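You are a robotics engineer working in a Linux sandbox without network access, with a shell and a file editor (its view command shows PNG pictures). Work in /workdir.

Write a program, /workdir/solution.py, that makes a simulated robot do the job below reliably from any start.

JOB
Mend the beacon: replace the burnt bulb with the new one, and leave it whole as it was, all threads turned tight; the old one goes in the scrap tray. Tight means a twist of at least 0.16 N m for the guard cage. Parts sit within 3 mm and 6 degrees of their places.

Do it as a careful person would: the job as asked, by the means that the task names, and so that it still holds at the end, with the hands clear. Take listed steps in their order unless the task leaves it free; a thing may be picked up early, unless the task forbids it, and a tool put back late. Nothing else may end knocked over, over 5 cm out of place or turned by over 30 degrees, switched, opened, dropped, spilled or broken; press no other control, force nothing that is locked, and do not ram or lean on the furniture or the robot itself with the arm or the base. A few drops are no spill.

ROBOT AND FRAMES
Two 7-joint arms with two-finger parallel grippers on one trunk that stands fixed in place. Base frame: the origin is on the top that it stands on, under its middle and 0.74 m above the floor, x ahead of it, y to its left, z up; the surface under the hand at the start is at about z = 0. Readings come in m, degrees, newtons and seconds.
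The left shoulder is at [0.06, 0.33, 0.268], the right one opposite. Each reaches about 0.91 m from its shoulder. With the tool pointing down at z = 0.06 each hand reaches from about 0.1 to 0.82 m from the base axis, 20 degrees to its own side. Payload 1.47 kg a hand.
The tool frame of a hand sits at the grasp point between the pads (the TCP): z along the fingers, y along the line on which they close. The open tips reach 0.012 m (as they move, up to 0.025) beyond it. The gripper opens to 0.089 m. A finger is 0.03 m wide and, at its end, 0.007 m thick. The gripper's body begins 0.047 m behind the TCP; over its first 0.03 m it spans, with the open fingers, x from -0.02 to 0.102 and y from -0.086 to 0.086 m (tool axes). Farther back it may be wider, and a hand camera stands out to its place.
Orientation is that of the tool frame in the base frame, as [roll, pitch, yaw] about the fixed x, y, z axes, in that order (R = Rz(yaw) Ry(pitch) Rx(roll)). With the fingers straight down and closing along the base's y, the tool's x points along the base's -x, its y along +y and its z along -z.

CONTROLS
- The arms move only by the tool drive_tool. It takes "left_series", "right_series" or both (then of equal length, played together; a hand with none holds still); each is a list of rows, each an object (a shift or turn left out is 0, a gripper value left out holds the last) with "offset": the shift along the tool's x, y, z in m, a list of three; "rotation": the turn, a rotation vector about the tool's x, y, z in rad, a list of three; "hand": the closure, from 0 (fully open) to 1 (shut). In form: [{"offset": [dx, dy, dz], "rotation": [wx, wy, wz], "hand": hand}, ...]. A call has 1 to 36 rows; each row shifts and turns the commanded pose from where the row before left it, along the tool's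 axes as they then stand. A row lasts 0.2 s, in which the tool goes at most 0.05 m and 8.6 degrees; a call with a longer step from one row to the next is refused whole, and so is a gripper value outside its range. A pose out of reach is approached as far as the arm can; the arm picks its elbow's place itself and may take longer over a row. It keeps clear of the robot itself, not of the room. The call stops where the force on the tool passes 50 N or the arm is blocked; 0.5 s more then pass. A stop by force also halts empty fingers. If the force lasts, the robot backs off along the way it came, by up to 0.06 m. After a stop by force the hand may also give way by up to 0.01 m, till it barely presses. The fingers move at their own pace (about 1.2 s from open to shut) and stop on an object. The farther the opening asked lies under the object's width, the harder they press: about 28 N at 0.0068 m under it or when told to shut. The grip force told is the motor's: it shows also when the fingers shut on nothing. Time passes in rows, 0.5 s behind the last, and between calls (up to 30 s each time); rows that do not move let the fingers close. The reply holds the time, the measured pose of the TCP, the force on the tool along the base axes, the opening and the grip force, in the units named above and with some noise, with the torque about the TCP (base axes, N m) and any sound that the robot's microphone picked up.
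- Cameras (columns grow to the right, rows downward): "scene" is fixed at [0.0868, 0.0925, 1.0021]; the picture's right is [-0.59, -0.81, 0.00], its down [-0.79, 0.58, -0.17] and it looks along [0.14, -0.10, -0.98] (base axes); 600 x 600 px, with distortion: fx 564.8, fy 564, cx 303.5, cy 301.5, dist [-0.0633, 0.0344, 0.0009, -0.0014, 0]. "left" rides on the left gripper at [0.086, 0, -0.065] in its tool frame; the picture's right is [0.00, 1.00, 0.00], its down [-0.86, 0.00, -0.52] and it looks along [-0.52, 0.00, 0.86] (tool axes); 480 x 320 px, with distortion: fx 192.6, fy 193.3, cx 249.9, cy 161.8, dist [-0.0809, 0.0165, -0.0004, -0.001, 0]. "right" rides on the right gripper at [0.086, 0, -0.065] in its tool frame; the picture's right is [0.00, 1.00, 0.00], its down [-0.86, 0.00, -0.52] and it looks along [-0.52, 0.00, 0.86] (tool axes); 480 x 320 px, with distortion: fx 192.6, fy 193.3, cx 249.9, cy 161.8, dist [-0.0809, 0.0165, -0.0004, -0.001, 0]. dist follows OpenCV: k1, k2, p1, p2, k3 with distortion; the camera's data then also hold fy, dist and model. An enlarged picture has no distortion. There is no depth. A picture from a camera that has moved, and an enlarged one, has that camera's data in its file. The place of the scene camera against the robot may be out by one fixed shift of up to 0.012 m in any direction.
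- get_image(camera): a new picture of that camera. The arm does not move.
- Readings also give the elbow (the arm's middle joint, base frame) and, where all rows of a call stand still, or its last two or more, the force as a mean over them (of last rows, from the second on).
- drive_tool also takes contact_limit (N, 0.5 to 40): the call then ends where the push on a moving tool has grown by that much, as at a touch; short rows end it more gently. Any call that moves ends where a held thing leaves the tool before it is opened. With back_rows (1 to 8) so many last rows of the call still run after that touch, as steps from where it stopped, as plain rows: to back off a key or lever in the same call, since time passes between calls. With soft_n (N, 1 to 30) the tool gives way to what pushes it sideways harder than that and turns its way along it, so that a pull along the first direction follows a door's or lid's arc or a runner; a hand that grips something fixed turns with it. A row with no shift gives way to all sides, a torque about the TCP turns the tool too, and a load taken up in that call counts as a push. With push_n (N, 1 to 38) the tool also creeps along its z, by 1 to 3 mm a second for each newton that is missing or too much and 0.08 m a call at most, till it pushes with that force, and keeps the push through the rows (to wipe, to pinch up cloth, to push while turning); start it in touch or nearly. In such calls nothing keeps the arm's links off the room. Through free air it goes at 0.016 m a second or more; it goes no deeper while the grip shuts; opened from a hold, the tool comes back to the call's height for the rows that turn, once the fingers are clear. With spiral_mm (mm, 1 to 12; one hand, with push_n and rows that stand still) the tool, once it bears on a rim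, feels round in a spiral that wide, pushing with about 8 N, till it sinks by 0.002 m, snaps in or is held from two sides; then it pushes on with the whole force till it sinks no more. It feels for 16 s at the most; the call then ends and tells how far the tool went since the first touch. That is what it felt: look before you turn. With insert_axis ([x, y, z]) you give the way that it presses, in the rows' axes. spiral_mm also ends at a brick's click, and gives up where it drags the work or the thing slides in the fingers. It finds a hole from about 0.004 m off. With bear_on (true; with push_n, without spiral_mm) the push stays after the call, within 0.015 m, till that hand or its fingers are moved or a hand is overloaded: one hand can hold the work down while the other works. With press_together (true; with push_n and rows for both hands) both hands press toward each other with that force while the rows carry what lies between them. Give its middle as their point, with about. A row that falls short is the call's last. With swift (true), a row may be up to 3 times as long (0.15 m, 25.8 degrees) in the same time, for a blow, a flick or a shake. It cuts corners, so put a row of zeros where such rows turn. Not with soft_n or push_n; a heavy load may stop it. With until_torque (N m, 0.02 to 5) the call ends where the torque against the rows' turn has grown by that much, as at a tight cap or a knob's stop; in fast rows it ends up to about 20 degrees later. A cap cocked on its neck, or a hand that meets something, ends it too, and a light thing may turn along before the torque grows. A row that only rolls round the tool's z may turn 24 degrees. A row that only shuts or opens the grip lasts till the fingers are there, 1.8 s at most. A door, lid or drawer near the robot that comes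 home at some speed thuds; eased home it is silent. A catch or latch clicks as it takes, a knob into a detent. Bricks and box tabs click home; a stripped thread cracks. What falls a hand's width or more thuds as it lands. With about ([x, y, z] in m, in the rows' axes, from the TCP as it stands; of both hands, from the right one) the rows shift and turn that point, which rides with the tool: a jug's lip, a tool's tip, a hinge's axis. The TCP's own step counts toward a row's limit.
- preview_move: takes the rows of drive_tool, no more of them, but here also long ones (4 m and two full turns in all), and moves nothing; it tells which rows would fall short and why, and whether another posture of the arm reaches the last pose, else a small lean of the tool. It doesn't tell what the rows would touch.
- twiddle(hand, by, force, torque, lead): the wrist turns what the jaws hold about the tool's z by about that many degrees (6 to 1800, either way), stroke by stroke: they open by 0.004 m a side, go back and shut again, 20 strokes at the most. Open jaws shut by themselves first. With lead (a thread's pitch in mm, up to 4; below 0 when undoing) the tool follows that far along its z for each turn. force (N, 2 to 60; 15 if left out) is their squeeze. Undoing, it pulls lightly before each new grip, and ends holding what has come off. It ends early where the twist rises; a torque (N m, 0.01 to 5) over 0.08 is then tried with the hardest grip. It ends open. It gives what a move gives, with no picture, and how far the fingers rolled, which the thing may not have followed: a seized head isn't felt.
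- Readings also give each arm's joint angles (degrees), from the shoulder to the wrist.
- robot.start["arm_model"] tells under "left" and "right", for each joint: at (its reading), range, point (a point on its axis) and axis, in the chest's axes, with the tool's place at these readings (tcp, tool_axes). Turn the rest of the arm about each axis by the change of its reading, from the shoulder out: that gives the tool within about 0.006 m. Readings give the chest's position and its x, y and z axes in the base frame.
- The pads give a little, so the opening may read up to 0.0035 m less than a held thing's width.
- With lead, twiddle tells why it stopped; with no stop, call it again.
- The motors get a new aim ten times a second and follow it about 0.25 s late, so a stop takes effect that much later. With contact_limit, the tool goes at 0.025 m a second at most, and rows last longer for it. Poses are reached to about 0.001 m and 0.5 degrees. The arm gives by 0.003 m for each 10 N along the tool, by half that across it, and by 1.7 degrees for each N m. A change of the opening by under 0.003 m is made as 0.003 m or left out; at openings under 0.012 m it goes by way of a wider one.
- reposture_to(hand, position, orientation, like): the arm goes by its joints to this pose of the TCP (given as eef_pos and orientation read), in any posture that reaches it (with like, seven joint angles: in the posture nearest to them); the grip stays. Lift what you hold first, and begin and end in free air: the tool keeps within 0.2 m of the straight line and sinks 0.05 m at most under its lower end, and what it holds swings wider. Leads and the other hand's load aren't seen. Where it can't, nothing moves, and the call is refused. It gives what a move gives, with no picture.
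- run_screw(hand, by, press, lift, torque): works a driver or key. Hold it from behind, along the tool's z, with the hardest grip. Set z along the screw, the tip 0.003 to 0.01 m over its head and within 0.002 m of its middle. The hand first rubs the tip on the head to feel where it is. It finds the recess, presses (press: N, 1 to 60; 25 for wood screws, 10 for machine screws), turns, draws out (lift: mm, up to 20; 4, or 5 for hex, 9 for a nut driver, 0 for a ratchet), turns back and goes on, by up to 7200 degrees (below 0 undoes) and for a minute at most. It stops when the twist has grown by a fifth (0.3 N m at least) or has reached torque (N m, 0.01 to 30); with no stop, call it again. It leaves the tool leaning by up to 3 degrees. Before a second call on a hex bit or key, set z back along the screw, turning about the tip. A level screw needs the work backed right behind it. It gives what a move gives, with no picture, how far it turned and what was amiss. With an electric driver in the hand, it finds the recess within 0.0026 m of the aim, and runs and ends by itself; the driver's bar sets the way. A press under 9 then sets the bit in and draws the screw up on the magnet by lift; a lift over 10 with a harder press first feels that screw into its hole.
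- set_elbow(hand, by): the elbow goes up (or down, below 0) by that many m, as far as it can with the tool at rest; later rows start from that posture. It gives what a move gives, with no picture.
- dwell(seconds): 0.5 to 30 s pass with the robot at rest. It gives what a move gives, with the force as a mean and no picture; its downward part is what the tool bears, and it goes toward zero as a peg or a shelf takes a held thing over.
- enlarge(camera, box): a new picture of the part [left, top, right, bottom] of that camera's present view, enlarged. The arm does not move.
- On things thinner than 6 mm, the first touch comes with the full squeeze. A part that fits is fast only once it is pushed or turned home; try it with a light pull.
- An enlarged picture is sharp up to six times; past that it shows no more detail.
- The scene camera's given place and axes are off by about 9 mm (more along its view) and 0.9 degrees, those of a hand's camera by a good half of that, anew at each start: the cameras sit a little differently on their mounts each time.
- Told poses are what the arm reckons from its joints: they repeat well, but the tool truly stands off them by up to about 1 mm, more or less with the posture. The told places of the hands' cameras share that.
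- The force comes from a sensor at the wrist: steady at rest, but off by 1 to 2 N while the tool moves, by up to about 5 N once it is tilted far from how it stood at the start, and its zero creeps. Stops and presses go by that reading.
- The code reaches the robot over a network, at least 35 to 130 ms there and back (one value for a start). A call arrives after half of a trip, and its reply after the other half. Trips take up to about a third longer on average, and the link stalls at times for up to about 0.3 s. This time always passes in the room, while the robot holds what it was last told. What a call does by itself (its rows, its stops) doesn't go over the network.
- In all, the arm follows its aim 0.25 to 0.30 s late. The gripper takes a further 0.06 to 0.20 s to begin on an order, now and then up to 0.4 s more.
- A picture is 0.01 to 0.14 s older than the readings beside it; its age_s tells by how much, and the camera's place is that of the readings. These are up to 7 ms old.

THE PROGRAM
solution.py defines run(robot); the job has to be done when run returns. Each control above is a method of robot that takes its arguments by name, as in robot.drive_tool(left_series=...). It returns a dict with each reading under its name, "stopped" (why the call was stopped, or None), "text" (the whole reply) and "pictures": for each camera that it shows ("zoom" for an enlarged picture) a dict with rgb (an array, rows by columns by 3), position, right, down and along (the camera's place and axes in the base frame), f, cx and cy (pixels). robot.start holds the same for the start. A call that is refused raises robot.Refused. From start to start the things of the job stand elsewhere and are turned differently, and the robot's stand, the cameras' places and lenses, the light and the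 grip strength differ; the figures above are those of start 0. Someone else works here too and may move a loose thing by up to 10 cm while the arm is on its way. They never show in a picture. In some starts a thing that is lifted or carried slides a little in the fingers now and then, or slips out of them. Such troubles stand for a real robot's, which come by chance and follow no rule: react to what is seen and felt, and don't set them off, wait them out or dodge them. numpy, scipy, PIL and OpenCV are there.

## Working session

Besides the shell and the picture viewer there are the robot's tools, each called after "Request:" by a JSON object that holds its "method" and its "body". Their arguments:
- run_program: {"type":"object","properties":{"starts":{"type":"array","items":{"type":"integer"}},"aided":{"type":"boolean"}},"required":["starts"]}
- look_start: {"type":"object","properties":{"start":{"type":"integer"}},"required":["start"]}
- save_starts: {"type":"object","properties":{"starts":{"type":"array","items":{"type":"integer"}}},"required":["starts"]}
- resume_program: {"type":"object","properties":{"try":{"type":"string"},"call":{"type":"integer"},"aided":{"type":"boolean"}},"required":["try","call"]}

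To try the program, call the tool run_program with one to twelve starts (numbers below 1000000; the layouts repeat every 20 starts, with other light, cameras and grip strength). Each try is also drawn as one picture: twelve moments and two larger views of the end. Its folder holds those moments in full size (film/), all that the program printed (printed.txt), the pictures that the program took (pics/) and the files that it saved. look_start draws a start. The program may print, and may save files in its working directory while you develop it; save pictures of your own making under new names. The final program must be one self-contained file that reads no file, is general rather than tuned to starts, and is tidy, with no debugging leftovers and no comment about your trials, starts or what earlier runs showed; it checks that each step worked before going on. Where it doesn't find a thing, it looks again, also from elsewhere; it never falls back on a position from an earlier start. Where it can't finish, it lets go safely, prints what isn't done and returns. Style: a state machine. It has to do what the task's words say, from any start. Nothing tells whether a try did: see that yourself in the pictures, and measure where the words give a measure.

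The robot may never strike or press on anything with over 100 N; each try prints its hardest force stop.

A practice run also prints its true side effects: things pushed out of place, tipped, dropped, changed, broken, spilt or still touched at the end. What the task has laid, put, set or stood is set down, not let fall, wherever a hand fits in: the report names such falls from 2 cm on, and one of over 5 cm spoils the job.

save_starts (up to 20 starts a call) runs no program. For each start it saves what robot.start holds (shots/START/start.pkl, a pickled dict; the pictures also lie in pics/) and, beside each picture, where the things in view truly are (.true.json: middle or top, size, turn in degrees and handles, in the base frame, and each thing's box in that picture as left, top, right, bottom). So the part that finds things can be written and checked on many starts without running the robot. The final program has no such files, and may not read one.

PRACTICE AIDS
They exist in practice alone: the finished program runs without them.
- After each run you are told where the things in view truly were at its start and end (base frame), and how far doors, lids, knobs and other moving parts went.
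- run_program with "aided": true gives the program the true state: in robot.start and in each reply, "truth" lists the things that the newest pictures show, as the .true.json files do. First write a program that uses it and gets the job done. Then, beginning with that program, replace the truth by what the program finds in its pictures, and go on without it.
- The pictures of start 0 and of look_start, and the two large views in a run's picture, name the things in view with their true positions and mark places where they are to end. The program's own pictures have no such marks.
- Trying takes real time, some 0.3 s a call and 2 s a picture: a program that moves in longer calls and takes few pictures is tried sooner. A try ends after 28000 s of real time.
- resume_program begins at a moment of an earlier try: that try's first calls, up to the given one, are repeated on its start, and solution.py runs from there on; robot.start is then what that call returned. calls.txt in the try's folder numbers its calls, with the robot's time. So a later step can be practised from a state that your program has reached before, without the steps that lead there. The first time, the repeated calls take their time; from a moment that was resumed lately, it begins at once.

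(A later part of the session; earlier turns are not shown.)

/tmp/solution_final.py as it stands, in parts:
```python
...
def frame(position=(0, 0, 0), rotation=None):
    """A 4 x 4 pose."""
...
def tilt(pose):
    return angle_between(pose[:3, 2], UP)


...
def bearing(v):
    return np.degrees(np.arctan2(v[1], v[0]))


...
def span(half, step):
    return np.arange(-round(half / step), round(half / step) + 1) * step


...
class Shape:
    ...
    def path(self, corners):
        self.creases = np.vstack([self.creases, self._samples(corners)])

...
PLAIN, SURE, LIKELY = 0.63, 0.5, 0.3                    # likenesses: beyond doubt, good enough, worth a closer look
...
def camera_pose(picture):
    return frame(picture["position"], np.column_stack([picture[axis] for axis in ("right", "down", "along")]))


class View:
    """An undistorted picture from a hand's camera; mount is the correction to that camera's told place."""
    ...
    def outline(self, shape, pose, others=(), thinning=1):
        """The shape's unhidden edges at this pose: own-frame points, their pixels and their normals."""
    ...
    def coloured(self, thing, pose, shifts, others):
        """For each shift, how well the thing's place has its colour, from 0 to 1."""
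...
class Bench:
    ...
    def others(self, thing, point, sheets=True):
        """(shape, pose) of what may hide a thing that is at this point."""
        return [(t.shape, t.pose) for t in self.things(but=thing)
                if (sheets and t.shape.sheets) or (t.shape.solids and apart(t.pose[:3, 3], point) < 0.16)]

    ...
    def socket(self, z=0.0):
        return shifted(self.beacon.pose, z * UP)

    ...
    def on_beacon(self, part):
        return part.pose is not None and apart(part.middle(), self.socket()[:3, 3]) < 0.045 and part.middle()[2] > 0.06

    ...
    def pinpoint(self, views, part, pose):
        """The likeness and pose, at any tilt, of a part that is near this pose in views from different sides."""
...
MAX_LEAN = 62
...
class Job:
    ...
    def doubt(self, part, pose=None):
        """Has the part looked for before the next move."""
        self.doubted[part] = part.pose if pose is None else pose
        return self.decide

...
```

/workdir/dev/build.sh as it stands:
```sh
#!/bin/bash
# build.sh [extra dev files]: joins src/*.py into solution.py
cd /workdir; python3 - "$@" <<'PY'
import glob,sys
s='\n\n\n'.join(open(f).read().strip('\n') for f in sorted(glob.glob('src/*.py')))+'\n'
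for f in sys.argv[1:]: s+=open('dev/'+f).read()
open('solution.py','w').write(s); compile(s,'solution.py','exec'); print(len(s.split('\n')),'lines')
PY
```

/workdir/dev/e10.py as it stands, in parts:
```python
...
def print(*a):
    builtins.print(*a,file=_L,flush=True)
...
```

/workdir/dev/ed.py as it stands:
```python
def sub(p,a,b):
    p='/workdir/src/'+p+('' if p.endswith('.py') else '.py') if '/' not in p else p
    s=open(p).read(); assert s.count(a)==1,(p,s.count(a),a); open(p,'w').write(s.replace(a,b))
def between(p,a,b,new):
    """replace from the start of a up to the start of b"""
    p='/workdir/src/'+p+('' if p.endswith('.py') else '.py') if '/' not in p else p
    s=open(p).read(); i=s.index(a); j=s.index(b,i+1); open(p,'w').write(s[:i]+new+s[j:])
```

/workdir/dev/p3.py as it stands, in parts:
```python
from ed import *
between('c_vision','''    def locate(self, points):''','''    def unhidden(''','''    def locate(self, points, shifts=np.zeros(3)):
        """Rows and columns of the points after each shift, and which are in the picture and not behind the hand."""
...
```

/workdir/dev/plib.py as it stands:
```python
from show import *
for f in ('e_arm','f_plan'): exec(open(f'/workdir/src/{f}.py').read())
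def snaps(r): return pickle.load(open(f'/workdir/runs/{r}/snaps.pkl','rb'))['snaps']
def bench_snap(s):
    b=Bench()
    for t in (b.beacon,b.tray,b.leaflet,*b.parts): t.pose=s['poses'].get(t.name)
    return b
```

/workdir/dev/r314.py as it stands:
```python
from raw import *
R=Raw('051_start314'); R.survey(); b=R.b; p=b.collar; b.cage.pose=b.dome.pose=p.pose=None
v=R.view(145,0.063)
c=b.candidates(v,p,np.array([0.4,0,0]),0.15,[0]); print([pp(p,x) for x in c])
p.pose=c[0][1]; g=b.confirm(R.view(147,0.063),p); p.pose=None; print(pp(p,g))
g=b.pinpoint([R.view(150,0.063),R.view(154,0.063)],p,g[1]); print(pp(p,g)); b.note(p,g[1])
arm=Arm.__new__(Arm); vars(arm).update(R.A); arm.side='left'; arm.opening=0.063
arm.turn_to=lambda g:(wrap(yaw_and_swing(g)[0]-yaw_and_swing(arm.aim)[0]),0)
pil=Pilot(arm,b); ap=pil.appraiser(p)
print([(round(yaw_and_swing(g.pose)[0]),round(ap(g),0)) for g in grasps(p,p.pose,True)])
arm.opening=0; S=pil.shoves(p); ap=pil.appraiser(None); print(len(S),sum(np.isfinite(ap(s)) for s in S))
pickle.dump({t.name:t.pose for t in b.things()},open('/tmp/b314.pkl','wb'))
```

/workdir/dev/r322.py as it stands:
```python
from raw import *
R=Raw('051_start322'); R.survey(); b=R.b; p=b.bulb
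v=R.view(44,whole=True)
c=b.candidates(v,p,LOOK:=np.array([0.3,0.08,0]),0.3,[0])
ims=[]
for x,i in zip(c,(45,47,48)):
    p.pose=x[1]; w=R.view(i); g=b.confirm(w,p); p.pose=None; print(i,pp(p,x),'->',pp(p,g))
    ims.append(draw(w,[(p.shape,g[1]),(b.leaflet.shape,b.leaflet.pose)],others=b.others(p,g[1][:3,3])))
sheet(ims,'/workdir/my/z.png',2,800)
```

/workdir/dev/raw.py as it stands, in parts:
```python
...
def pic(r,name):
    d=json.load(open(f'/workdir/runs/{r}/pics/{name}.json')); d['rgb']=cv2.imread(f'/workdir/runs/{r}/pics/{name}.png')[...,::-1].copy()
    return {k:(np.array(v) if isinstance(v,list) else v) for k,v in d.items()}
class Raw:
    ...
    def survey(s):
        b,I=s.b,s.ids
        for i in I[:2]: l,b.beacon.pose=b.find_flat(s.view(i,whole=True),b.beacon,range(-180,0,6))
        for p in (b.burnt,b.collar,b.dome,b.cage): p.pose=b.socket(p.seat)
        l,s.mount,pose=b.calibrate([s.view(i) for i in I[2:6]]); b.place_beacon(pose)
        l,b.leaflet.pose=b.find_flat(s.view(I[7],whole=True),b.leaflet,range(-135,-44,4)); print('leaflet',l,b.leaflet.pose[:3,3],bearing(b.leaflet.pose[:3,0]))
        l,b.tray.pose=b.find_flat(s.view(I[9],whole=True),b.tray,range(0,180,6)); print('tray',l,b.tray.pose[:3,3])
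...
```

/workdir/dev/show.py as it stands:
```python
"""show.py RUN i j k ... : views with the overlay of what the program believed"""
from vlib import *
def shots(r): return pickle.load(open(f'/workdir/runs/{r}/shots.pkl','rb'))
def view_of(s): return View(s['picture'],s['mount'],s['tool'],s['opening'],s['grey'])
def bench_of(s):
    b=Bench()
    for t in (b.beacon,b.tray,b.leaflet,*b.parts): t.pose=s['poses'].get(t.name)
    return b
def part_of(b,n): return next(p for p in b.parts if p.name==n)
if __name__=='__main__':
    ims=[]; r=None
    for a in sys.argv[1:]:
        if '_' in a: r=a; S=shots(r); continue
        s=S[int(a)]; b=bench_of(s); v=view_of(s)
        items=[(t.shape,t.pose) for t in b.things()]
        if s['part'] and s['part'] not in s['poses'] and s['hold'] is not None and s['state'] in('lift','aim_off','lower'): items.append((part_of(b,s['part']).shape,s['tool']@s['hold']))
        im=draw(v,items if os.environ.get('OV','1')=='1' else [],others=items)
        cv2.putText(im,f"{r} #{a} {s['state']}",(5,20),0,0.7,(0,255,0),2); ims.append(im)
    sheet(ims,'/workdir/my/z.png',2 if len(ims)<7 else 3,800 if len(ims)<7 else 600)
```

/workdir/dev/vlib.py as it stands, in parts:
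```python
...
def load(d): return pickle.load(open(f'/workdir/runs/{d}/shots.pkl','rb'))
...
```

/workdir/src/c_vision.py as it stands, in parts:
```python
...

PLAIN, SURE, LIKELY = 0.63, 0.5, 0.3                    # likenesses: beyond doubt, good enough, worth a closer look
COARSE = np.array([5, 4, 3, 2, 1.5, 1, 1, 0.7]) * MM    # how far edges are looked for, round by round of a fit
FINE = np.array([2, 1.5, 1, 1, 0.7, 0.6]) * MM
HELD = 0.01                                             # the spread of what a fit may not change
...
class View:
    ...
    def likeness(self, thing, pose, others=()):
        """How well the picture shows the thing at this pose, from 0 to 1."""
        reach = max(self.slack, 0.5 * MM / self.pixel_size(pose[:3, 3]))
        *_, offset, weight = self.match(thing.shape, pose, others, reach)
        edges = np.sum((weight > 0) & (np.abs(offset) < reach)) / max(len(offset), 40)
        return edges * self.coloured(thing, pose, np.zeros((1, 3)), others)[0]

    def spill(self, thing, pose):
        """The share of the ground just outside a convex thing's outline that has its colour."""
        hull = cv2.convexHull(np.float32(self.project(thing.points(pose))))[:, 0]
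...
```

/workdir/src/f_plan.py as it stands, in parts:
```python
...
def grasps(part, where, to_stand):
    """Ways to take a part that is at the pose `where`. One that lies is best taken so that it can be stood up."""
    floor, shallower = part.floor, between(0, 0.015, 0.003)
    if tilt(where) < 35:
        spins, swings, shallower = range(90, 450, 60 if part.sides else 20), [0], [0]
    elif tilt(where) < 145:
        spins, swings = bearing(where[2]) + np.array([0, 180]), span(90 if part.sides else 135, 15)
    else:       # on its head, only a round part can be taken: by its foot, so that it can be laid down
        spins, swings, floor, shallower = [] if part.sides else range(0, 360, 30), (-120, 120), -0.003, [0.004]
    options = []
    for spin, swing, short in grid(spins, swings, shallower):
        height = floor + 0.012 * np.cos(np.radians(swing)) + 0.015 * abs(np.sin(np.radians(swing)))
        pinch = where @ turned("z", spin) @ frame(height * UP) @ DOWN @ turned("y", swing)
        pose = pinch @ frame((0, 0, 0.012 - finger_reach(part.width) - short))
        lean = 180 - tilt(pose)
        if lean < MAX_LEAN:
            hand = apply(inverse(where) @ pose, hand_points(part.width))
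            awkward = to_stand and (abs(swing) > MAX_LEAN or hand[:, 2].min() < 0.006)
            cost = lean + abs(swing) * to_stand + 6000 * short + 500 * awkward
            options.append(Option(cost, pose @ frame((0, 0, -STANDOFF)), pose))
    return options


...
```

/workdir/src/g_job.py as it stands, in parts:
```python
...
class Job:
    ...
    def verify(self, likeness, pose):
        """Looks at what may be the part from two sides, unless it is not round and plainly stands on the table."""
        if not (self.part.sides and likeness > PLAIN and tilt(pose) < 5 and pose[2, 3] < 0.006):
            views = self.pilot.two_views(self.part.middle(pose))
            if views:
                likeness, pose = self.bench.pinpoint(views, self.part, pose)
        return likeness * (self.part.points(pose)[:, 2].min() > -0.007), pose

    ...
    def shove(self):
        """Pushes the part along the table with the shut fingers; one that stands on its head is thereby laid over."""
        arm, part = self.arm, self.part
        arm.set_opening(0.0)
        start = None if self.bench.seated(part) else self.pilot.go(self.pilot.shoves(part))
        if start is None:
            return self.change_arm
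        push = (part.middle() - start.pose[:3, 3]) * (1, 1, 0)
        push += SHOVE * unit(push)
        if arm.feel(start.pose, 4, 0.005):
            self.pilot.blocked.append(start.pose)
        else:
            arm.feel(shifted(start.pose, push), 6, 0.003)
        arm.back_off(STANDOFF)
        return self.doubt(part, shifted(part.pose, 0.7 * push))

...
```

View /workdir/my/z.png

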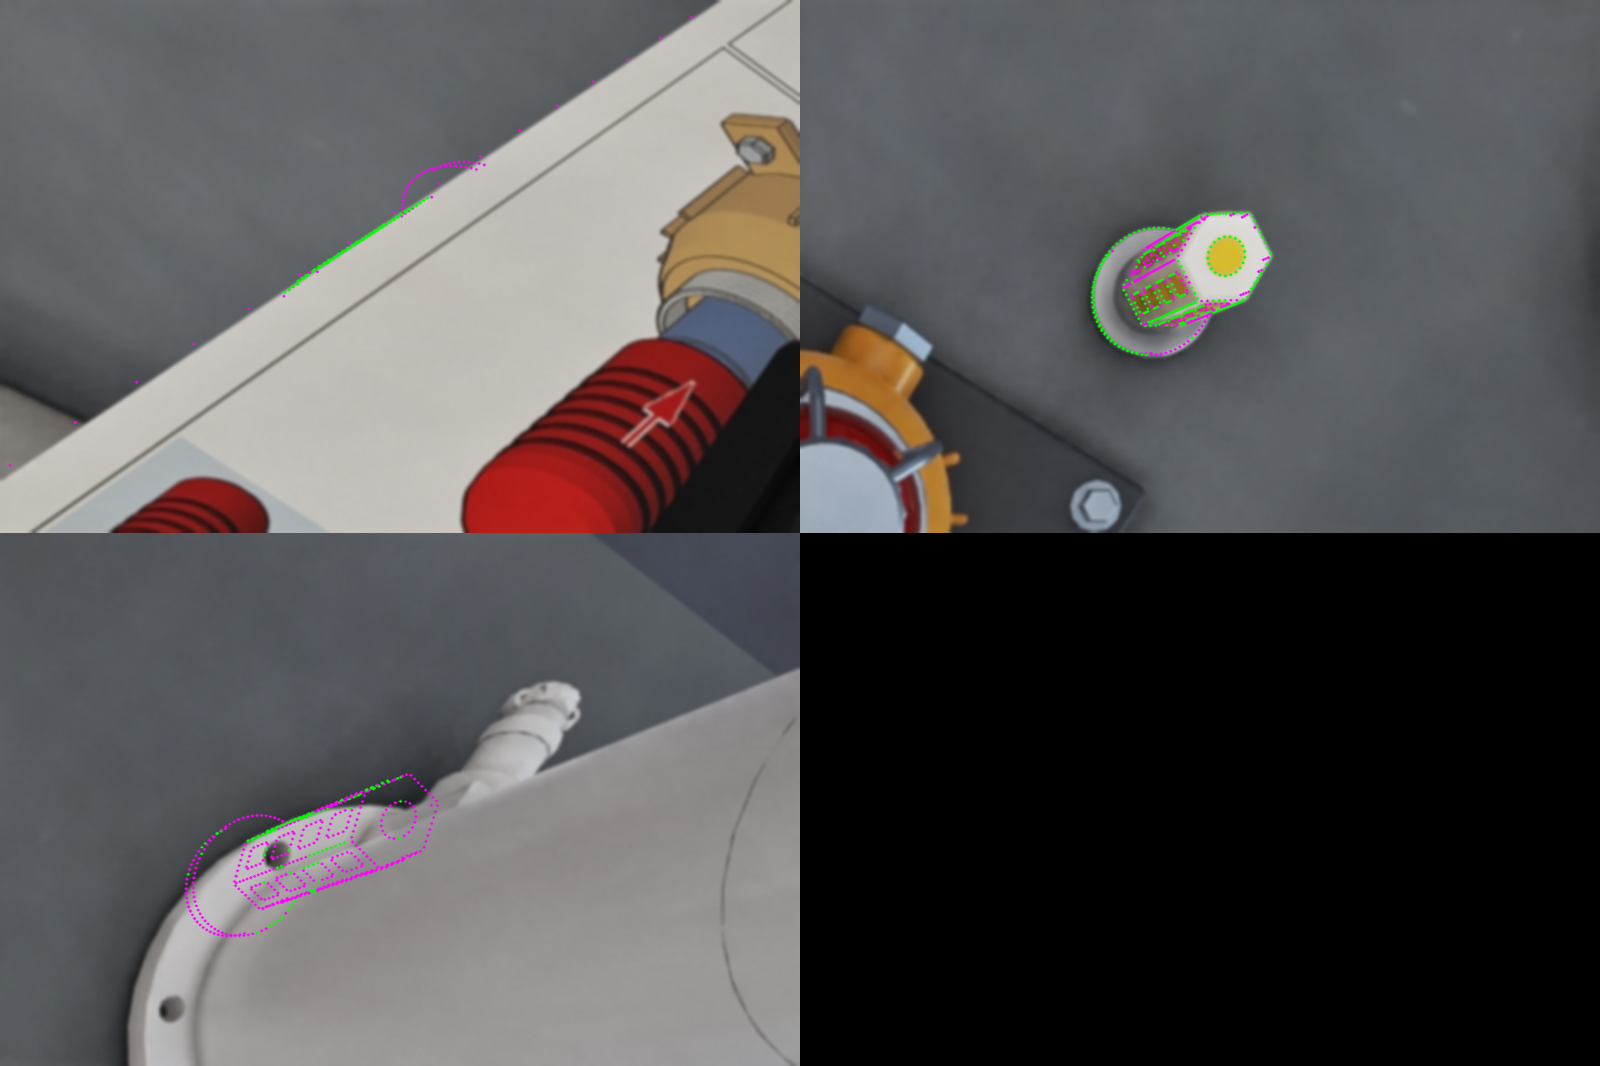

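```bash
cd /workdir; cp -r src /tmp/src_051; cat dev/ed.py; cd dev; python3 - <<'E'
from ed import *
sub('c_vision','''        edges = np.sum((weight > 0) & (np.abs(offset) < reach)) / max(len(offset), 40)
        return edges * self.coloured(thing, pose, np.zeros((1, 3)), others)[0]
''','''        edges = np.sum((weight > 0) & (np.abs(offset) < reach)) / max(len(offset), 40)
        shown, whole = (len(self.outline(thing.shape, pose, hiding)[0]) for hiding in (others, ()))
        exposure = min(1, shown / max(0.45 * whole, 1))     # a sliver of a hidden thing fits any straight edge
        return edges * exposure * self.coloured(thing, pose, np.zeros((1, 3)), others)[0]
''')
sub('f_plan','''    """Ways to take a part that is at the pose `where`. One that lies is best taken so that it can be stood up."""
    floor, shallower = part.floor, between(0, 0.015, 0.003)
    if tilt(where) < 35:
        spins, swings, shallower = range(90, 450, 60 if part.sides else 20), [0], [0]
''','''    """Ways to take a part that is at the pose `where`.

    One that stands is best taken from straight above, and one that lies so that it can be stood up.
    """
    floor, shallower, stands = part.floor, between(0, 0.015, 0.003), tilt(where) < 35
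    if stands:
        spins, swings, shallower = range(90, 450, 60 if part.sides else 20), span(36 * (where[2, 3] < 0.02), 18), [0]
''')
sub('f_plan','''            awkward = to_stand and (abs(swing) > MAX_LEAN or hand[:, 2].min() < 0.006)
''','''            awkward = swing != 0 if stands else to_stand and (abs(swing) > MAX_LEAN or hand[:, 2].min() < 0.006)
''')
sub('g_job','''            if views:
                likeness, pose = self.bench.pinpoint(views, self.part, pose)
''','''            likeness, pose = self.bench.pinpoint(views, self.part, pose) if views else (min(likeness, BARELY), pose)
''')
sub('g_job','''        if start is None:
            return self.change_arm
        push''','''        if start is None:
            self.doubt(part)
            return self.change_arm
        push''')
sub('c_vision','''PLAIN, SURE, LIKELY = 0.63, 0.5, 0.3                    # likenesses: beyond doubt, good enough, worth a closer look
''','''PLAIN, SURE, LIKELY = 0.63, 0.5, 0.3                    # likenesses: beyond doubt, good enough, worth a closer look
BARELY = SURE + 0.01                                    # the most that is granted to what cannot be seen from near
''')
E
python3 r322.py; python3 r314.py
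cat > expo.py <<'E'
from plib import *
import collections
res=collections.defaultdict(list)
for r in [os.path.basename(d) for d in sorted(glob.glob('/workdir/runs/04[568]_start*'))]:
    if not os.path.exists(f'/workdir/runs/{r}/shots.pkl'): continue
    for i,s in enumerate(shots(r)):
        b=bench_of(s)
        if not s['part'] or s['part'] not in s['poses'] or s['state'] not in('approach','check','descend'): continue
        p=part_of(b,s['part']); v=View.__new__(View); v.told=camera_pose(s['picture']); v.mount=s['mount']; v.focal=s['picture']['f']; v.centre=np.zeros(2)
        o=b.others(p,p.pose[:3,3]); res[p.name,bool(b.on_beacon(p))].append((round(len(v.outline(p.shape,p.pose,o)[0])/len(v.outline(p.shape,p.pose)[0]),2),r[-3:],i))
for k,v in res.items(): print(k,len(v),sorted(v)[:3])
E
python3 expo.py
```

```text
def sub(p,a,b):
    p='/workdir/src/'+p+('' if p.endswith('.py') else '.py') if '/' not in p else p
    s=open(p).read(); assert s.count(a)==1,(p,s.count(a),a); open(p,'w').write(s.replace(a,b))
def between(p,a,b,new):
    """replace from the start of a up to the start of b"""
    p='/workdir/src/'+p+('' if p.endswith('.py') else '.py') if '/' not in p else p
    s=open(p).read(); i=s.index(a); j=s.index(b,i+1); open(p,'w').write(s[:i]+new+s[j:])
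leaflet 1.0 [0.52 0.15 0.  ] -99.5164170137305
tray 0.9402985074626866 [ 0.3  -0.13  0.  ]
45 0.58 [174. 164.  29.] tilt 0 -> 0.00 [174. 164.  29.] tilt 0
47 0.37 [ 628. -151.   29.] tilt 3 -> 0.00 [ 628. -151.   29.] tilt 3
48 0.34 [ 13. 295.  29.] tilt 2 -> 0.22 [ 38. 282.  29.] tilt 2
leaflet 1.0 [0.54 0.24 0.  ] -110.16084644565879
tray 0.917910447761194 [ 0.3  -0.13  0.  ]
['1.00 [407. -17.  13.] tilt 1']
0.87 [407. -18.  13.] tilt 1
0.76 [407. -18.  13.] tilt 0
[(90, np.float64(674.0)), (90, np.float64(546.0)), (90, inf), (90, inf), (90, inf), (110, np.float64(768.0)), (110, np.float64(623.0)), (110, inf), (110, inf), (110, inf), (130, inf), (130, inf), (130, inf), (130, inf), (130, inf), (150, inf), (150, inf), (150, inf), (150, inf), (150, inf), (170, inf), (170, inf), (170, inf), (170, inf), (170, inf), (-170, inf), (-170, inf), (-170, inf), (-170, np.float64(649.0)), (-170, np.float64(615.0)), (-150, inf), (-150, inf), (-150, inf), (-150, inf), (-150, np.float64(622.0)), (-130, inf), (-130, inf), (-130, inf), (-130, inf), (-130, np.float64(629.0)), (-110, inf), (-110, inf), (-110, inf), (-110, inf), (-110, np.float64(629.0)), (-90, inf), (-90, inf), (-90, inf), (-90, inf), (-90, np.float64(714.0)), (-70, inf), (-70, inf), (-70, inf), (-70, np.float64(649.0)), (-70, np.float64(795.0)), (-50, inf), (-50, inf), (-50, inf), (-50, inf), (-50, inf), (-30, inf), (-30, inf), (-30, inf), (-30, inf), (-30, inf), (-10, inf), (-10, inf), (-10, inf), (-10, inf), (-10, inf), (10, inf), (10, np.float64(623.0)), (10, inf), (10, inf), (10, inf), (30, inf), (30, np.float64(546.0)), (30, inf), (30, inf), (30, inf), (50, inf), (50, np.float64(539.0)), (50, inf), (50, inf), (50, inf), (70, inf), (70, np.float64(539.0)), (70, inf), (70, inf), (70, inf)]
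0 0
Still running in the background as job /tmp/bash_jobs.1000/2be686384528 (pid 12140).
```

```bash
tail -12 /tmp/bash_jobs.1000/2be686384528/stdout; cat /tmp/bash_jobs.1000/2be686384528/stderr; cd /workdir; cat dev/drops.py dev/resume.sh dev/brief.sh dev/odd.py
```

```text
[(90, np.float64(674.0)), (90, np.float64(546.0)), (90, inf), (90, inf), (90, inf), (110, np.float64(768.0)), (110, np.float64(623.0)), (110, inf), (110, inf), (110, inf), (130, inf), (130, inf), (130, inf), (130, inf), (130, inf), (150, inf), (150, inf), (150, inf), (150, inf), (150, inf), (170, inf), (170, inf), (170, inf), (170, inf), (170, inf), (-170, inf), (-170, inf), (-170, inf), (-170, np.float64(649.0)), (-170, np.float64(615.0)), (-150, inf), (-150, inf), (-150, inf), (-150, inf), (-150, np.float64(622.0)), (-130, inf), (-130, inf), (-130, inf), (-130, inf), (-130, np.float64(629.0)), (-110, inf), (-110, inf), (-110, inf), (-110, inf), (-110, np.float64(629.0)), (-90, inf), (-90, inf), (-90, inf), (-90, inf), (-90, np.float64(714.0)), (-70, inf), (-70, inf), (-70, inf), (-70, np.float64(649.0)), (-70, np.float64(795.0)), (-50, inf), (-50, inf), (-50, inf), (-50, inf), (-50, inf), (-30, inf), (-30, inf), (-30, inf), (-30, inf), (-30, inf), (-10, inf), (-10, inf), (-10, inf), (-10, inf), (-10, inf), (10, inf), (10, np.float64(623.0)), (10, inf), (10, inf), (10, inf), (30, inf), (30, np.float64(546.0)), (30, inf), (30, inf), (30, inf), (50, inf), (50, np.float64(539.0)), (50, inf), (50, inf), (50, inf), (70, inf), (70, np.float64(539.0)), (70, inf), (70, inf), (70, inf)]
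0 0
('guard cage', True) 96 [(0.78, '152', 83), (0.79, '131', 96), (0.79, '138', 114)]
('guard cage', False) 123 [(0.95, '141', 46), (0.98, '141', 45), (1.0, '130', 17)]
('dome', True) 51 [(0.75, '146', 148), (0.76, '130', 67), (0.76, '139', 91)]
('dome', False) 133 [(1.0, '130', 63), (1.0, '130', 64), (1.0, '131', 23)]
('holding collar', True) 47 [(0.79, '130', 25), (0.79, '131', 24), (0.79, '131', 73)]
('holding collar', False) 98 [(1.0, '130', 28), (1.0, '130', 58), (1.0, '130', 59)]
('burnt bulb', True) 25 [(1.0, '130', 34), (1.0, '131', 28), (1.0, '131', 37)]
('burnt bulb', False) 138 [(1.0, '130', 46), (1.0, '130', 47), (1.0, '130', 76)]
('new bulb', False) 51 [(1.0, '130', 53), (1.0, '130', 54), (1.0, '131', 57)]
('new bulb', True) 23 [(1.0, '130', 57), (1.0, '131', 68), (1.0, '132', 48)]

# ---- dev only: lets go of the held part at random moments of a carry
MAX_MOVES = 32
_follow = Arm.follow
_D = {}
def _butter(self, poses):
    job = _S['job']
    if not _D:
        _D['rng'] = np.random.default_rng(int(abs(self.robot.start['left_eef_pos'][0]) * 1e4 + abs(self.robot.start['right_eef_pos'][1]) * 1e7))
        _D['at'] = set(_D['rng'].choice(_CARRIES, _NDROPS, replace=False).tolist()); _D['n'] = -1
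    if _S.get('state') == 'carry' and self.squeezing and len(poses) > 3:
        _D['n'] += 1
        if _D['n'] in _D['at']:
            k = int(_D['rng'].integers(1, len(poses) - 1))
            _follow(self, poses[:k])
            if _D['rng'].random() < 0.5: _follow(self, way(self.aim, shifted(self.aim @ turned('y', _D['rng'].uniform(15, 45)), 0.01 * UP), 0.02)); poses = [self.aim] * len(poses)
            _log('DROP', job.part.name, _p(job.part, self.pose @ job.hold))
            self.robot.drive_tool(**{f'{self.side}_series': [{'hand': 1 - (job.part.width + 0.008) / WIDEST}]})
            self.robot.dwell(seconds=0.5)
            self.reply = self.robot.drive_tool(**{f'{self.side}_series': [{'hand': 1 - self.opening / WIDEST}]})
            poses = poses[k:k + 1]
    return _follow(self, poses)
Arm.follow = _butter
_CARRIES, _NDROPS = 9, 2
#!/bin/bash
# resume.sh RUN CALL STATE [extra.py]: builds solution.py so that it goes on from that snapshot
cd /workdir; python3 - "$@" <<'PY'
import sys,pickle,base64
d=pickle.load(open(f'runs/{sys.argv[1]}/snaps.pkl','rb'))
s=next(s for s in d['snaps'] if s['n']==int(sys.argv[2]) and s['state']==sys.argv[3]); s['lenses']=d['lenses']
t=f"\nimport base64\n_RESUME = pickle.loads(base64.b64decode({base64.b64encode(pickle.dumps(s))!r}))\n"
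if len(sys.argv)>4: t+=open(sys.argv[4]).read()
open('dev/_resume.py','w').write(t)
PY
dev/build.sh harness.py _resume.py
#!/bin/bash
# brief.sh RUN : condensed log
grep -vE "dwell|^\[.*\]    [lr] [0-9]+ \{\}|DESCEND|AIM_OFF|RELEASE|CHECK|LIFT|CARRY|LOWER|contact_limit': (5|12|8|3)\} .*[0-9]  $" /workdir/runs/$1/log.txt | sed -E 's/ true tilt/ tt/; s/stopped in row ([0-9]+) \((left|right) hand\):/STOP\1/; s/the force on the to//; s/contact_limit/cl/' | cut -c1-${2:-150}
"""odd.py PREFIX : one paragraph per run with what was out of the ordinary"""
import sys,glob,re,os
import numpy as np
for d in sorted(glob.glob(f'/workdir/runs/{sys.argv[1]}*'),key=lambda d:(d[:-len(d.split('start')[-1])],int(d.split('start')[-1]))):
    if not os.path.exists(d+'/log.txt'): continue
    L=open(d+'/log.txt').read().split('\n'); ev=[]; lows={}; lastin={}; rel=[]
    for l in L:
        m=re.match(r'\[ *(\d+) +([\d.]+)\] +(.*)',l)
        if not m:
            if l.strip(): ev.append(l.strip()[:90])
            continue
        n,t,r=m.groups(); w=r.split()
        if w[0] in('WITHDRAW','BACK_OUT','UPSET','CHANGE_ARM','RETRY_CARRY','GIVE_UP','SET_DOWN_HERE','DROP') or (w[0]=='SEARCH' and int(n)>55):
            ev.append(f"{n}:{w[0]} {' '.join(w[1:3]).replace('guard ','').replace('holding ','')}"+(' '+r.split(')')[-1][:40] if w[0] in('UPSET','GIVE_UP') else ''))
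        if 'spiral_mm' in r: ev.append(f'{n}:spiral')
        if w[0] in('confirm','in_hand','between_jaws','pinpoint','calibrate'):
            q=re.search(r's (.*?) (\d\.\d\d) ',r); name,s=q.group(1).split()[-1] if w[0]!='calibrate' else '',float(q.group(2))
            name={'bulb':q.group(1)}.get(name,name)
            e=re.search(r'ERR \((.*?)\)',r); e=np.array(e.group(1).split(),float) if e else np.zeros(3)
            if int(n)>55 or w[0]=='calibrate':
                if s<0.56 or (np.hypot(*e[:2])>2.2 or abs(e[-1])>2.2): ev.append(f"{n}:{w[0]}{w[1]} {name} {s} err{np.linalg.norm(e):.1f}")
            if w[0]=='in_hand':
                h=re.search(r'hold \((.*?)\) swing ([\d.]+)',r); z=float(h.group(1).split()[2]); sw=float(h.group(2))
                nom={'cage':105.5,'dome':53.6,'collar':36.2}.get(name,46.5)
                if (abs(z-nom)>4 or sw>2.5) and lastin.get(name)!=round(z/3): ev.append(f'{n}:slid {name} {z-nom:.0f}mm sw{sw:.0f}')
                lastin[name]=round(z/3)
        if w[0]=='END': print(os.path.basename(d),f't={t}',r[4:])
    if ev: print('    '+'; '.join(ev)[:int(sys.argv[2]) if len(sys.argv)>2 else 700])
```

```bash
cd /workdir/dev; python3 - <<'E'
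from ed import *
sub('c_vision','max(0.45 * whole, 1))     #','max(0.6 * whole, 1))      #')
E
cat > mk314.py <<'E'
from raw import *
import base64
R=Raw('051_start314'); R.survey(); b=R.b
P=pickle.load(open('/tmp/b314.pkl','rb'))
d=pickle.load(open('/workdir/runs/045_start206/snaps.pkl','rb')); s=next(x for x in d['snaps'] if x['state']=='approach')
s['lenses']={h:{k:v for k,v in pic(R.r,'000_'+h).items() if k!='rgb'} for h in('left','right')}
for h in('left','right'):
    a=s['arms'][h]['arm']; s['arms'][h]['arm']={k:a[k] for k in('first_posture','first_yaw','camera')}
s['arms']['left']['arm'].update(mount=R.mount,grey=R.grey,beacon=b.beacon.pose,opening=0.0437)
P['new bulb']=b.socket(0.058); P['burnt bulb']=frame((0.3,-0.131,0.004)); P['guard cage']=frame((0.34,0.3,0)); P['dome']=frame((0.321,0.441,0))
s.update(poses=P,state='decide',n=166,side='left',doubted={})
open('_resume.py','w').write(f"\nimport base64\n_RESUME = pickle.loads(base64.b64decode({base64.b64encode(pickle.dumps(s))!r}))\n")
E
python3 mk314.py; ./build.sh harness.py _resume.py
```

```text
leaflet 1.0 [0.54 0.24 0.  ] -110.16084644565879
tray 0.917910447761194 [ 0.3  -0.13  0.  ]
1857 lines
```

Request:
{"method": "resume_program", "body": {"try": "051_start314", "call": 166, "aided": true}}

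```text
start 314: the program ran to its end; ended at 554 s after 133 calls; force stops 0; side effects: none; picture: runs/052_start314/film.png
truly, at the start (base frame, m): bulb middle [0.171, 0.014, 0.029], turned -13.0 degrees; beacon dome middle [0.29, 0.1, 0.095], turned -90.0 degrees; guard cage middle [0.29, 0.1, 0.106], turned -90.0 degrees; scrap tray top [0.3, -0.13, 0.004], turned -90.0 degrees; leaflet middle [0.537, 0.235, 0.133], turned -110.0 degrees; scrap tray middle [0.3, -0.13, 0.015], turned -90.0 degrees
truly, at the end (base frame, m): beacon dome middle [0.29, 0.1, 0.095], turned -169.0 degrees; guard cage middle [0.29, 0.1, 0.106], turned -86.0 degrees; burnt bulb middle [0.3, -0.131, 0.033], turned -90.0 degrees; scrap tray top [0.3, -0.13, 0.004], turned -90.0 degrees; box of beacon domes middle [0.68, 0.7, 0.05], turned -87.0 degrees; box of spare seals middle [0.695, -0.535, 0.03], turned -86.0 degrees
The beacon is mended; the cage was turned to 0.30 N m.
```

```bash
cd /workdir; dev/brief.sh 052_start314 170 | head -60
```

```text
[166    0.0] APPROACH holding collar SOCKET left elbow (107.0 468.0 527.0)
[170  311.0]   confirm #0 0.1s holding collar 0.73 (406.6 -17.6 12.8) tilt 0.4 yaw -0 ERR (0.6 0.4 -0.2) tt 0 yaw -106.0
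[174  316.5]   between_jaws #1 0.0s holding collar 0.92 (406.6 -17.5 12.5) tilt 0.3 yaw -0 ERR (0.6 0.5 -0.5) tt 0 yaw -106.0
[177  320.1]   in_hand #2 0.1s holding collar 0.93 hold (9.5 -0.4 38.1) swing 18.3 | (407.3 -17.8 42.5) tilt 0.3 yaw 1 ERR (0.3 0.2 -0.5) tt 0 yaw -106.0
[180  325.1]   in_hand #3 0.1s holding collar 0.94 hold (9.4 -0.5 38.3) swing 18.4 | (440.0 -139.6 123.5) tilt 0.2 yaw -60 ERR (-0.0 0.4 -0.5) tt 0 yaw -166.0
[186  342.0]    l 23 {'cl': 3} p=(436.4 -141.9 39.1) F=[-0.1, -0.4, 0.3] Tz=0.02 w=0.0396 j7=-96.2 e=0.45 STOP18  
[189  345.8]   confirm #4 0.1s holding collar 0.78 (440.2 -140.0 12.9) tilt 0.4 yaw -60 ERR (0.2 -0.0 -0.1) tt 0 yaw -166.0
[189  345.8] APPROACH holding collar SOCKET left elbow (90.9 116.1 472.9)
[192  348.4]   confirm #5 0.1s holding collar 0.78 (439.9 -139.8 13.0) tilt 0.4 yaw -60 ERR (-0.1 0.2 0.0) tt 0 yaw -166.0
[196  353.7]   between_jaws #6 0.1s holding collar 0.87 (440.1 -140.3 13.1) tilt 0.2 yaw -60 ERR (0.1 -0.3 0.1) tt 0 yaw -166.0
[199  357.2]   in_hand #7 0.1s holding collar 0.91 hold (-0.1 -0.5 36.2) swing 0.4 | (440.1 -139.6 42.9) tilt 0.0 yaw -60 ERR (0.1 0.4 -0.1) tt 0 yaw -166.0
[203  364.3]   in_hand #8 0.2s holding collar 0.79 hold (-0.3 -0.5 40.9) swing 0.4 | (288.7 99.4 153.3) tilt 0.5 yaw -30 ERR (0.7 0.4 -0.7) tt 0 yaw -136.0
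[203  364.3]   sight_beacon #8 0.1s (290.3 100.1 0.0) tilt 0.0 yaw -90
[207  376.9]    l 23 {'cl': 3} p=(289.8 98.9 102.6) F=[0.1, -0.1, 0.6] Tz=-0.01 w=0.0396 j7=-61.3 e=0.56 STOP18  
[210  380.7]   confirm #9 0.1s holding collar 0.73 (290.4 99.5 75.5) tilt 0.1 yaw -90 ERR (0.4 0.5 0.5) tt 0 yaw -136.0
[210  380.7] APPROACH dome SOCKET left elbow (71.0 442.0 543.1)
[214  386.8]   confirm #10 0.2s dome 0.93 (321.2 440.8 37.4) tilt 0.2 yaw -0 ERR (0.2 -0.2 0.4) tt 0 yaw -79.0
[218  392.3]   between_jaws #11 0.0s dome 0.71 (321.4 440.7 36.6) tilt 0.5 yaw -0 ERR (0.4 -0.3 -0.4) tt 0 yaw -79.0
[221  395.7]   in_hand #12 0.1s dome 0.75 hold (-0.8 -0.5 53.2) swing 0.2 | (320.9 441.4 67.2) tilt 0.1 yaw -0 ERR (-0.1 0.4 -0.8) tt 0 yaw -79.0
[224  402.5]   in_hand #13 0.1s dome 0.80 hold (-0.9 -0.7 53.4) swing 0.2 | (292.1 99.9 181.8) tilt 0.5 yaw -90 ERR (1.1 -0.1 -0.2) tt 0 yaw -169.0
[224  402.5]   sight_beacon #13 0.1s (290.0 100.3 0.0) tilt 0.0 yaw -90
[227  415.0]    l 25 {'cl': 3} p=(289.1 100.8 110.9) F=[-0.2, -0.5, 0.5] Tz=0.0 w=0.0504 j7=-129.2 e=0.54 STOP20  
[230  418.6]   confirm #14 0.2s dome 0.81 (290.1 100.4 95.0) tilt 0.1 yaw -90 ERR (0.1 0.4 0.0) tt 0 yaw -169.0
[230  418.6] APPROACH guard cage SOCKET left elbow (118.8 481.9 517.1)
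[234  423.4]   confirm #15 0.8s guard cage 0.73 (340.2 300.5 47.8) tilt 0.2 yaw -4 ERR (0.2 0.5 -0.2) tt 0 yaw -64.0
[238  429.4]   between_jaws #16 0.1s guard cage 0.74 (339.9 300.3 47.8) tilt 0.2 yaw -4 ERR (-0.1 0.3 -0.2) tt 0 yaw -64.0
[241  432.9]   in_hand #17 0.4s guard cage 0.75 hold (0.9 -0.5 105.1) swing 0.1 | (340.2 300.0 77.9) tilt 0.1 yaw -4 ERR (0.2 0.0 -0.1) tt 0 yaw -64.0
[244  438.7]   in_hand #18 1.4s guard cage 0.72 hold (1.0 -0.6 105.2) swing 0.1 | (289.7 100.1 210.6) tilt 0.4 yaw -30 ERR (-0.3 0.1 -0.4) tt 1 yaw -90.0
[244  438.7]   sight_beacon #18 0.1s (290.1 100.3 0.0) tilt 0.0 yaw -90
[247  453.3]    l 25 {'cl': 3} p=(290.4 100.0 169.2) F=[-2.1, 1.6, 0.5] Tz=-0.02 w=0.032 j7=-114.2 e=0.54 STOP18  
[250  457.2]   confirm #19 2.1s guard cage 0.68 (290.1 100.3 112.1) tilt 0.2 yaw -30 ERR (0.1 0.3 0.1) tt 0 yaw -90.0
[250  457.2] APPROACH guard cage TIGHTEN left elbow (94.9 477.1 524.3)
[253  461.2]   confirm #20 2.1s guard cage 0.68 (290.8 100.7 111.0) tilt 0.2 yaw -30 ERR (0.8 0.7 -1.0) tt 0 yaw -90.0
[256  468.6] TIGHTEN guard cage TIGHTEN left elbow (99.0 457.9 534.0)
[259  478.0]    l 19 {'push_n': 4, 'until_torque': 0.12} p=(290.9 99.9 167.5) F=[3.4, 1.9, 3.3] Tz=0.01 w=0.032 j7=-90.0 e=0.43  
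[266  492.2]    l 19 {'push_n': 4, 'until_torque': 0.12} p=(290.6 99.6 165.6) F=[4.2, 0.4, 1.3] Tz=-0.01 w=0.032 j7=-107.3 e=0.40  
[273  506.8]    l 19 {'push_n': 4, 'until_torque': 0.12} p=(290.1 99.6 164.2) F=[3.6, 1.2, 4.2] Tz=0.03 w=0.0317 j7=-110.4 e=0.38  
[278  518.5]    l 19 {'push_n': 4, 'until_torque': 0.12} p=(290.7 99.5 162.4) F=[2.8, 1.6, 3.9] Tz=0.03 w=0.0313 j7=-111.0 e=0.37  
[285  531.8]    l 19 {'push_n': 4, 'until_torque': 0.12} p=(290.7 100.4 162.2) F=[0.0, 0.4, 0.0] Tz=-0.2 w=0.0313 j7=-65.6 e=0.40 STOP17 the torque grew by  
[292  539.1]   confirm #21 1.1s guard cage 0.70 (290.5 100.1 106.1) tilt 0.1 yaw -86 ERR (0.5 0.1 0.1) tt 0 yaw -86.0
[292  539.1] REVIEW guard cage TIGHTEN left elbow (241.1 516.0 413.9)
[295  543.7]   find_flat #22 0.4s scrap tray 0.83 (298.9 -129.9 0.0) tilt 0.0 yaw 90 ERR (-1.1 0.1) tt 0 yaw -90.0
[296  543.7]   confirm #23 0.2s burnt bulb 0.76 (299.2 -130.6 33.1) tilt 0.2 yaw 30 ERR (-0.8 0.4 0.1) tt 0 yaw -90.0
[296  543.7] RETIRE burnt bulb TIGHTEN left elbow (305.2 290.9 432.0)
[299  553.9] REPORT burnt bulb TIGHTEN left elbow (48.9 585.9 418.9)
[299  553.9] END moves 6 upsets 0 handovers 0 twist 0.3 trouble None cpu 18
```

View /workdir/runs/052_start314/film.png

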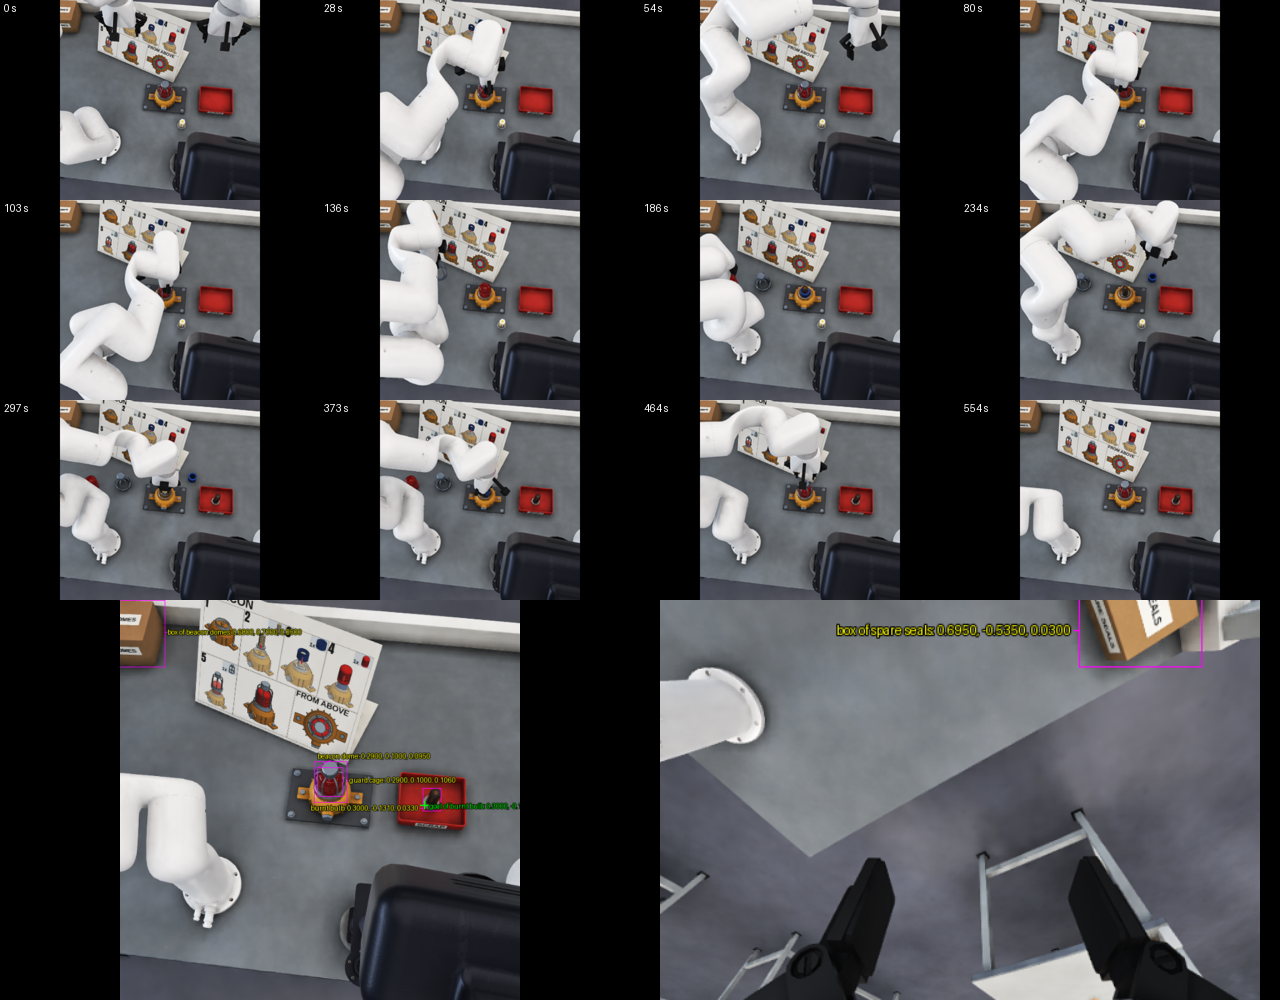

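```bash
cd /workdir/dev; nproc; cat > cover.py <<'E'
from plib import *
import multiprocessing as mp
L={}
for d in sorted(glob.glob('/workdir/runs/04[2-8]_start*')):
    if os.path.exists(d+'/snaps.pkl'):
        r=os.path.basename(d); k=int(r.split('start')[1])%20
        s=[x for x in snaps(r) if x['state']=='approach']
        if s and 'leaflet' in s[0]['poses'] and k not in L: L[k]=s[0]
if __name__=='__main__':
    for k in sorted(L): print(k,{n:((P[:2,3]*1000).round().tolist(),round(bearing(P[:3,0]))) for n,P in L[k]['poses'].items() if n in('beacon','scrap tray','leaflet','new bulb')})
E
python3 cover.py
```

```text
2
0 {'beacon': ([290.0, 50.0], -90), 'scrap tray': ([300.0, -181.0], 90), 'leaflet': ([610.0, 70.0], -78), 'new bulb': ([177.0, 198.0], 29)}
1 {'beacon': ([290.0, 49.0], -90), 'scrap tray': ([299.0, -182.0], 90), 'leaflet': ([559.0, -31.0], -79), 'new bulb': ([282.0, 295.0], 42)}
2 {'beacon': ([289.0, 100.0], -90), 'scrap tray': ([299.0, -131.0], 90), 'leaflet': ([519.0, 144.0], -100), 'new bulb': ([174.0, 163.0], 33)}
3 {'beacon': ([290.0, -51.0], -90), 'scrap tray': ([300.0, -281.0], 90), 'leaflet': ([624.0, -124.0], -85), 'new bulb': ([405.0, -33.0], 56)}
4 {'beacon': ([340.0, 151.0], -90), 'scrap tray': ([348.0, -80.0], 90), 'leaflet': ([596.0, 178.0], -77), 'new bulb': ([239.0, 221.0], 42)}
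5 {'beacon': ([340.0, 150.0], -90), 'scrap tray': ([350.0, -81.0], 90), 'leaflet': ([633.0, 180.0], -95), 'new bulb': ([461.0, 184.0], 41)}
6 {'beacon': ([290.0, 1.0], -90), 'scrap tray': ([301.0, -229.0], 90), 'leaflet': ([588.0, -98.0], -75), 'new bulb': ([257.0, 187.0], 11)}
7 {'beacon': ([290.0, 2.0], -90), 'scrap tray': ([301.0, -228.0], 90), 'leaflet': ([580.0, 53.0], -102), 'new bulb': ([180.0, 125.0], 21)}
8 {'beacon': ([290.0, -51.0], -90), 'scrap tray': ([301.0, -281.0], 90), 'leaflet': ([552.0, -105.0], -79), 'new bulb': ([293.0, 122.0], 95)}
9 {'beacon': ([290.0, -51.0], -90), 'scrap tray': ([300.0, -282.0], 90), 'leaflet': ([538.0, -33.0], -94), 'new bulb': ([134.0, 1.0], 58)}
10 {'beacon': ([340.0, 49.0], -90), 'scrap tray': ([349.0, -181.0], 90), 'leaflet': ([605.0, 31.0], -108), 'new bulb': ([188.0, 41.0], 28)}
11 {'beacon': ([340.0, 50.0], -90), 'scrap tray': ([350.0, -181.0], 90), 'leaflet': ([612.0, -43.0], -106), 'new bulb': ([222.0, 144.0], 5)}
12 {'beacon': ([340.0, 150.0], -90), 'scrap tray': ([350.0, -81.0], 90), 'leaflet': ([539.0, 285.0], -92), 'new bulb': ([191.0, 142.0], 58)}
13 {'beacon': ([340.0, 49.0], -90), 'scrap tray': ([350.0, -181.0], 90), 'leaflet': ([648.0, 18.0], -105), 'new bulb': ([208.0, 238.0], 15)}
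14 {'beacon': ([290.0, 100.0], -90), 'scrap tray': ([299.0, -129.0], 90), 'leaflet': ([536.0, 236.0], -110), 'new bulb': ([289.0, 100.0], -89)}
15 {'beacon': ([340.0, 0.0], -90), 'scrap tray': ([351.0, -231.0], 90), 'leaflet': ([659.0, -131.0], -79), 'new bulb': ([417.0, 215.0], 32)}
16 {'beacon': ([289.0, 100.0], -90), 'scrap tray': ([299.0, -130.0], 90), 'leaflet': ([603.0, 163.0], -82), 'new bulb': ([172.0, 121.0], -44)}
17 {'beacon': ([290.0, 50.0], -90), 'scrap tray': ([300.0, -180.0], 90), 'leaflet': ([622.0, -46.0], -86), 'new bulb': ([285.0, 218.0], 66)}
18 {'beacon': ([340.0, 100.0], -90), 'scrap tray': ([350.0, -130.0], 90), 'leaflet': ([562.0, 216.0], -85), 'new bulb': ([368.0, 265.0], 44)}
19 {'beacon': ([340.0, 100.0], -90), 'scrap tray': ([349.0, -131.0], 90), 'leaflet': ([653.0, 49.0], -77), 'new bulb': ([193.0, 39.0], 62)}
```

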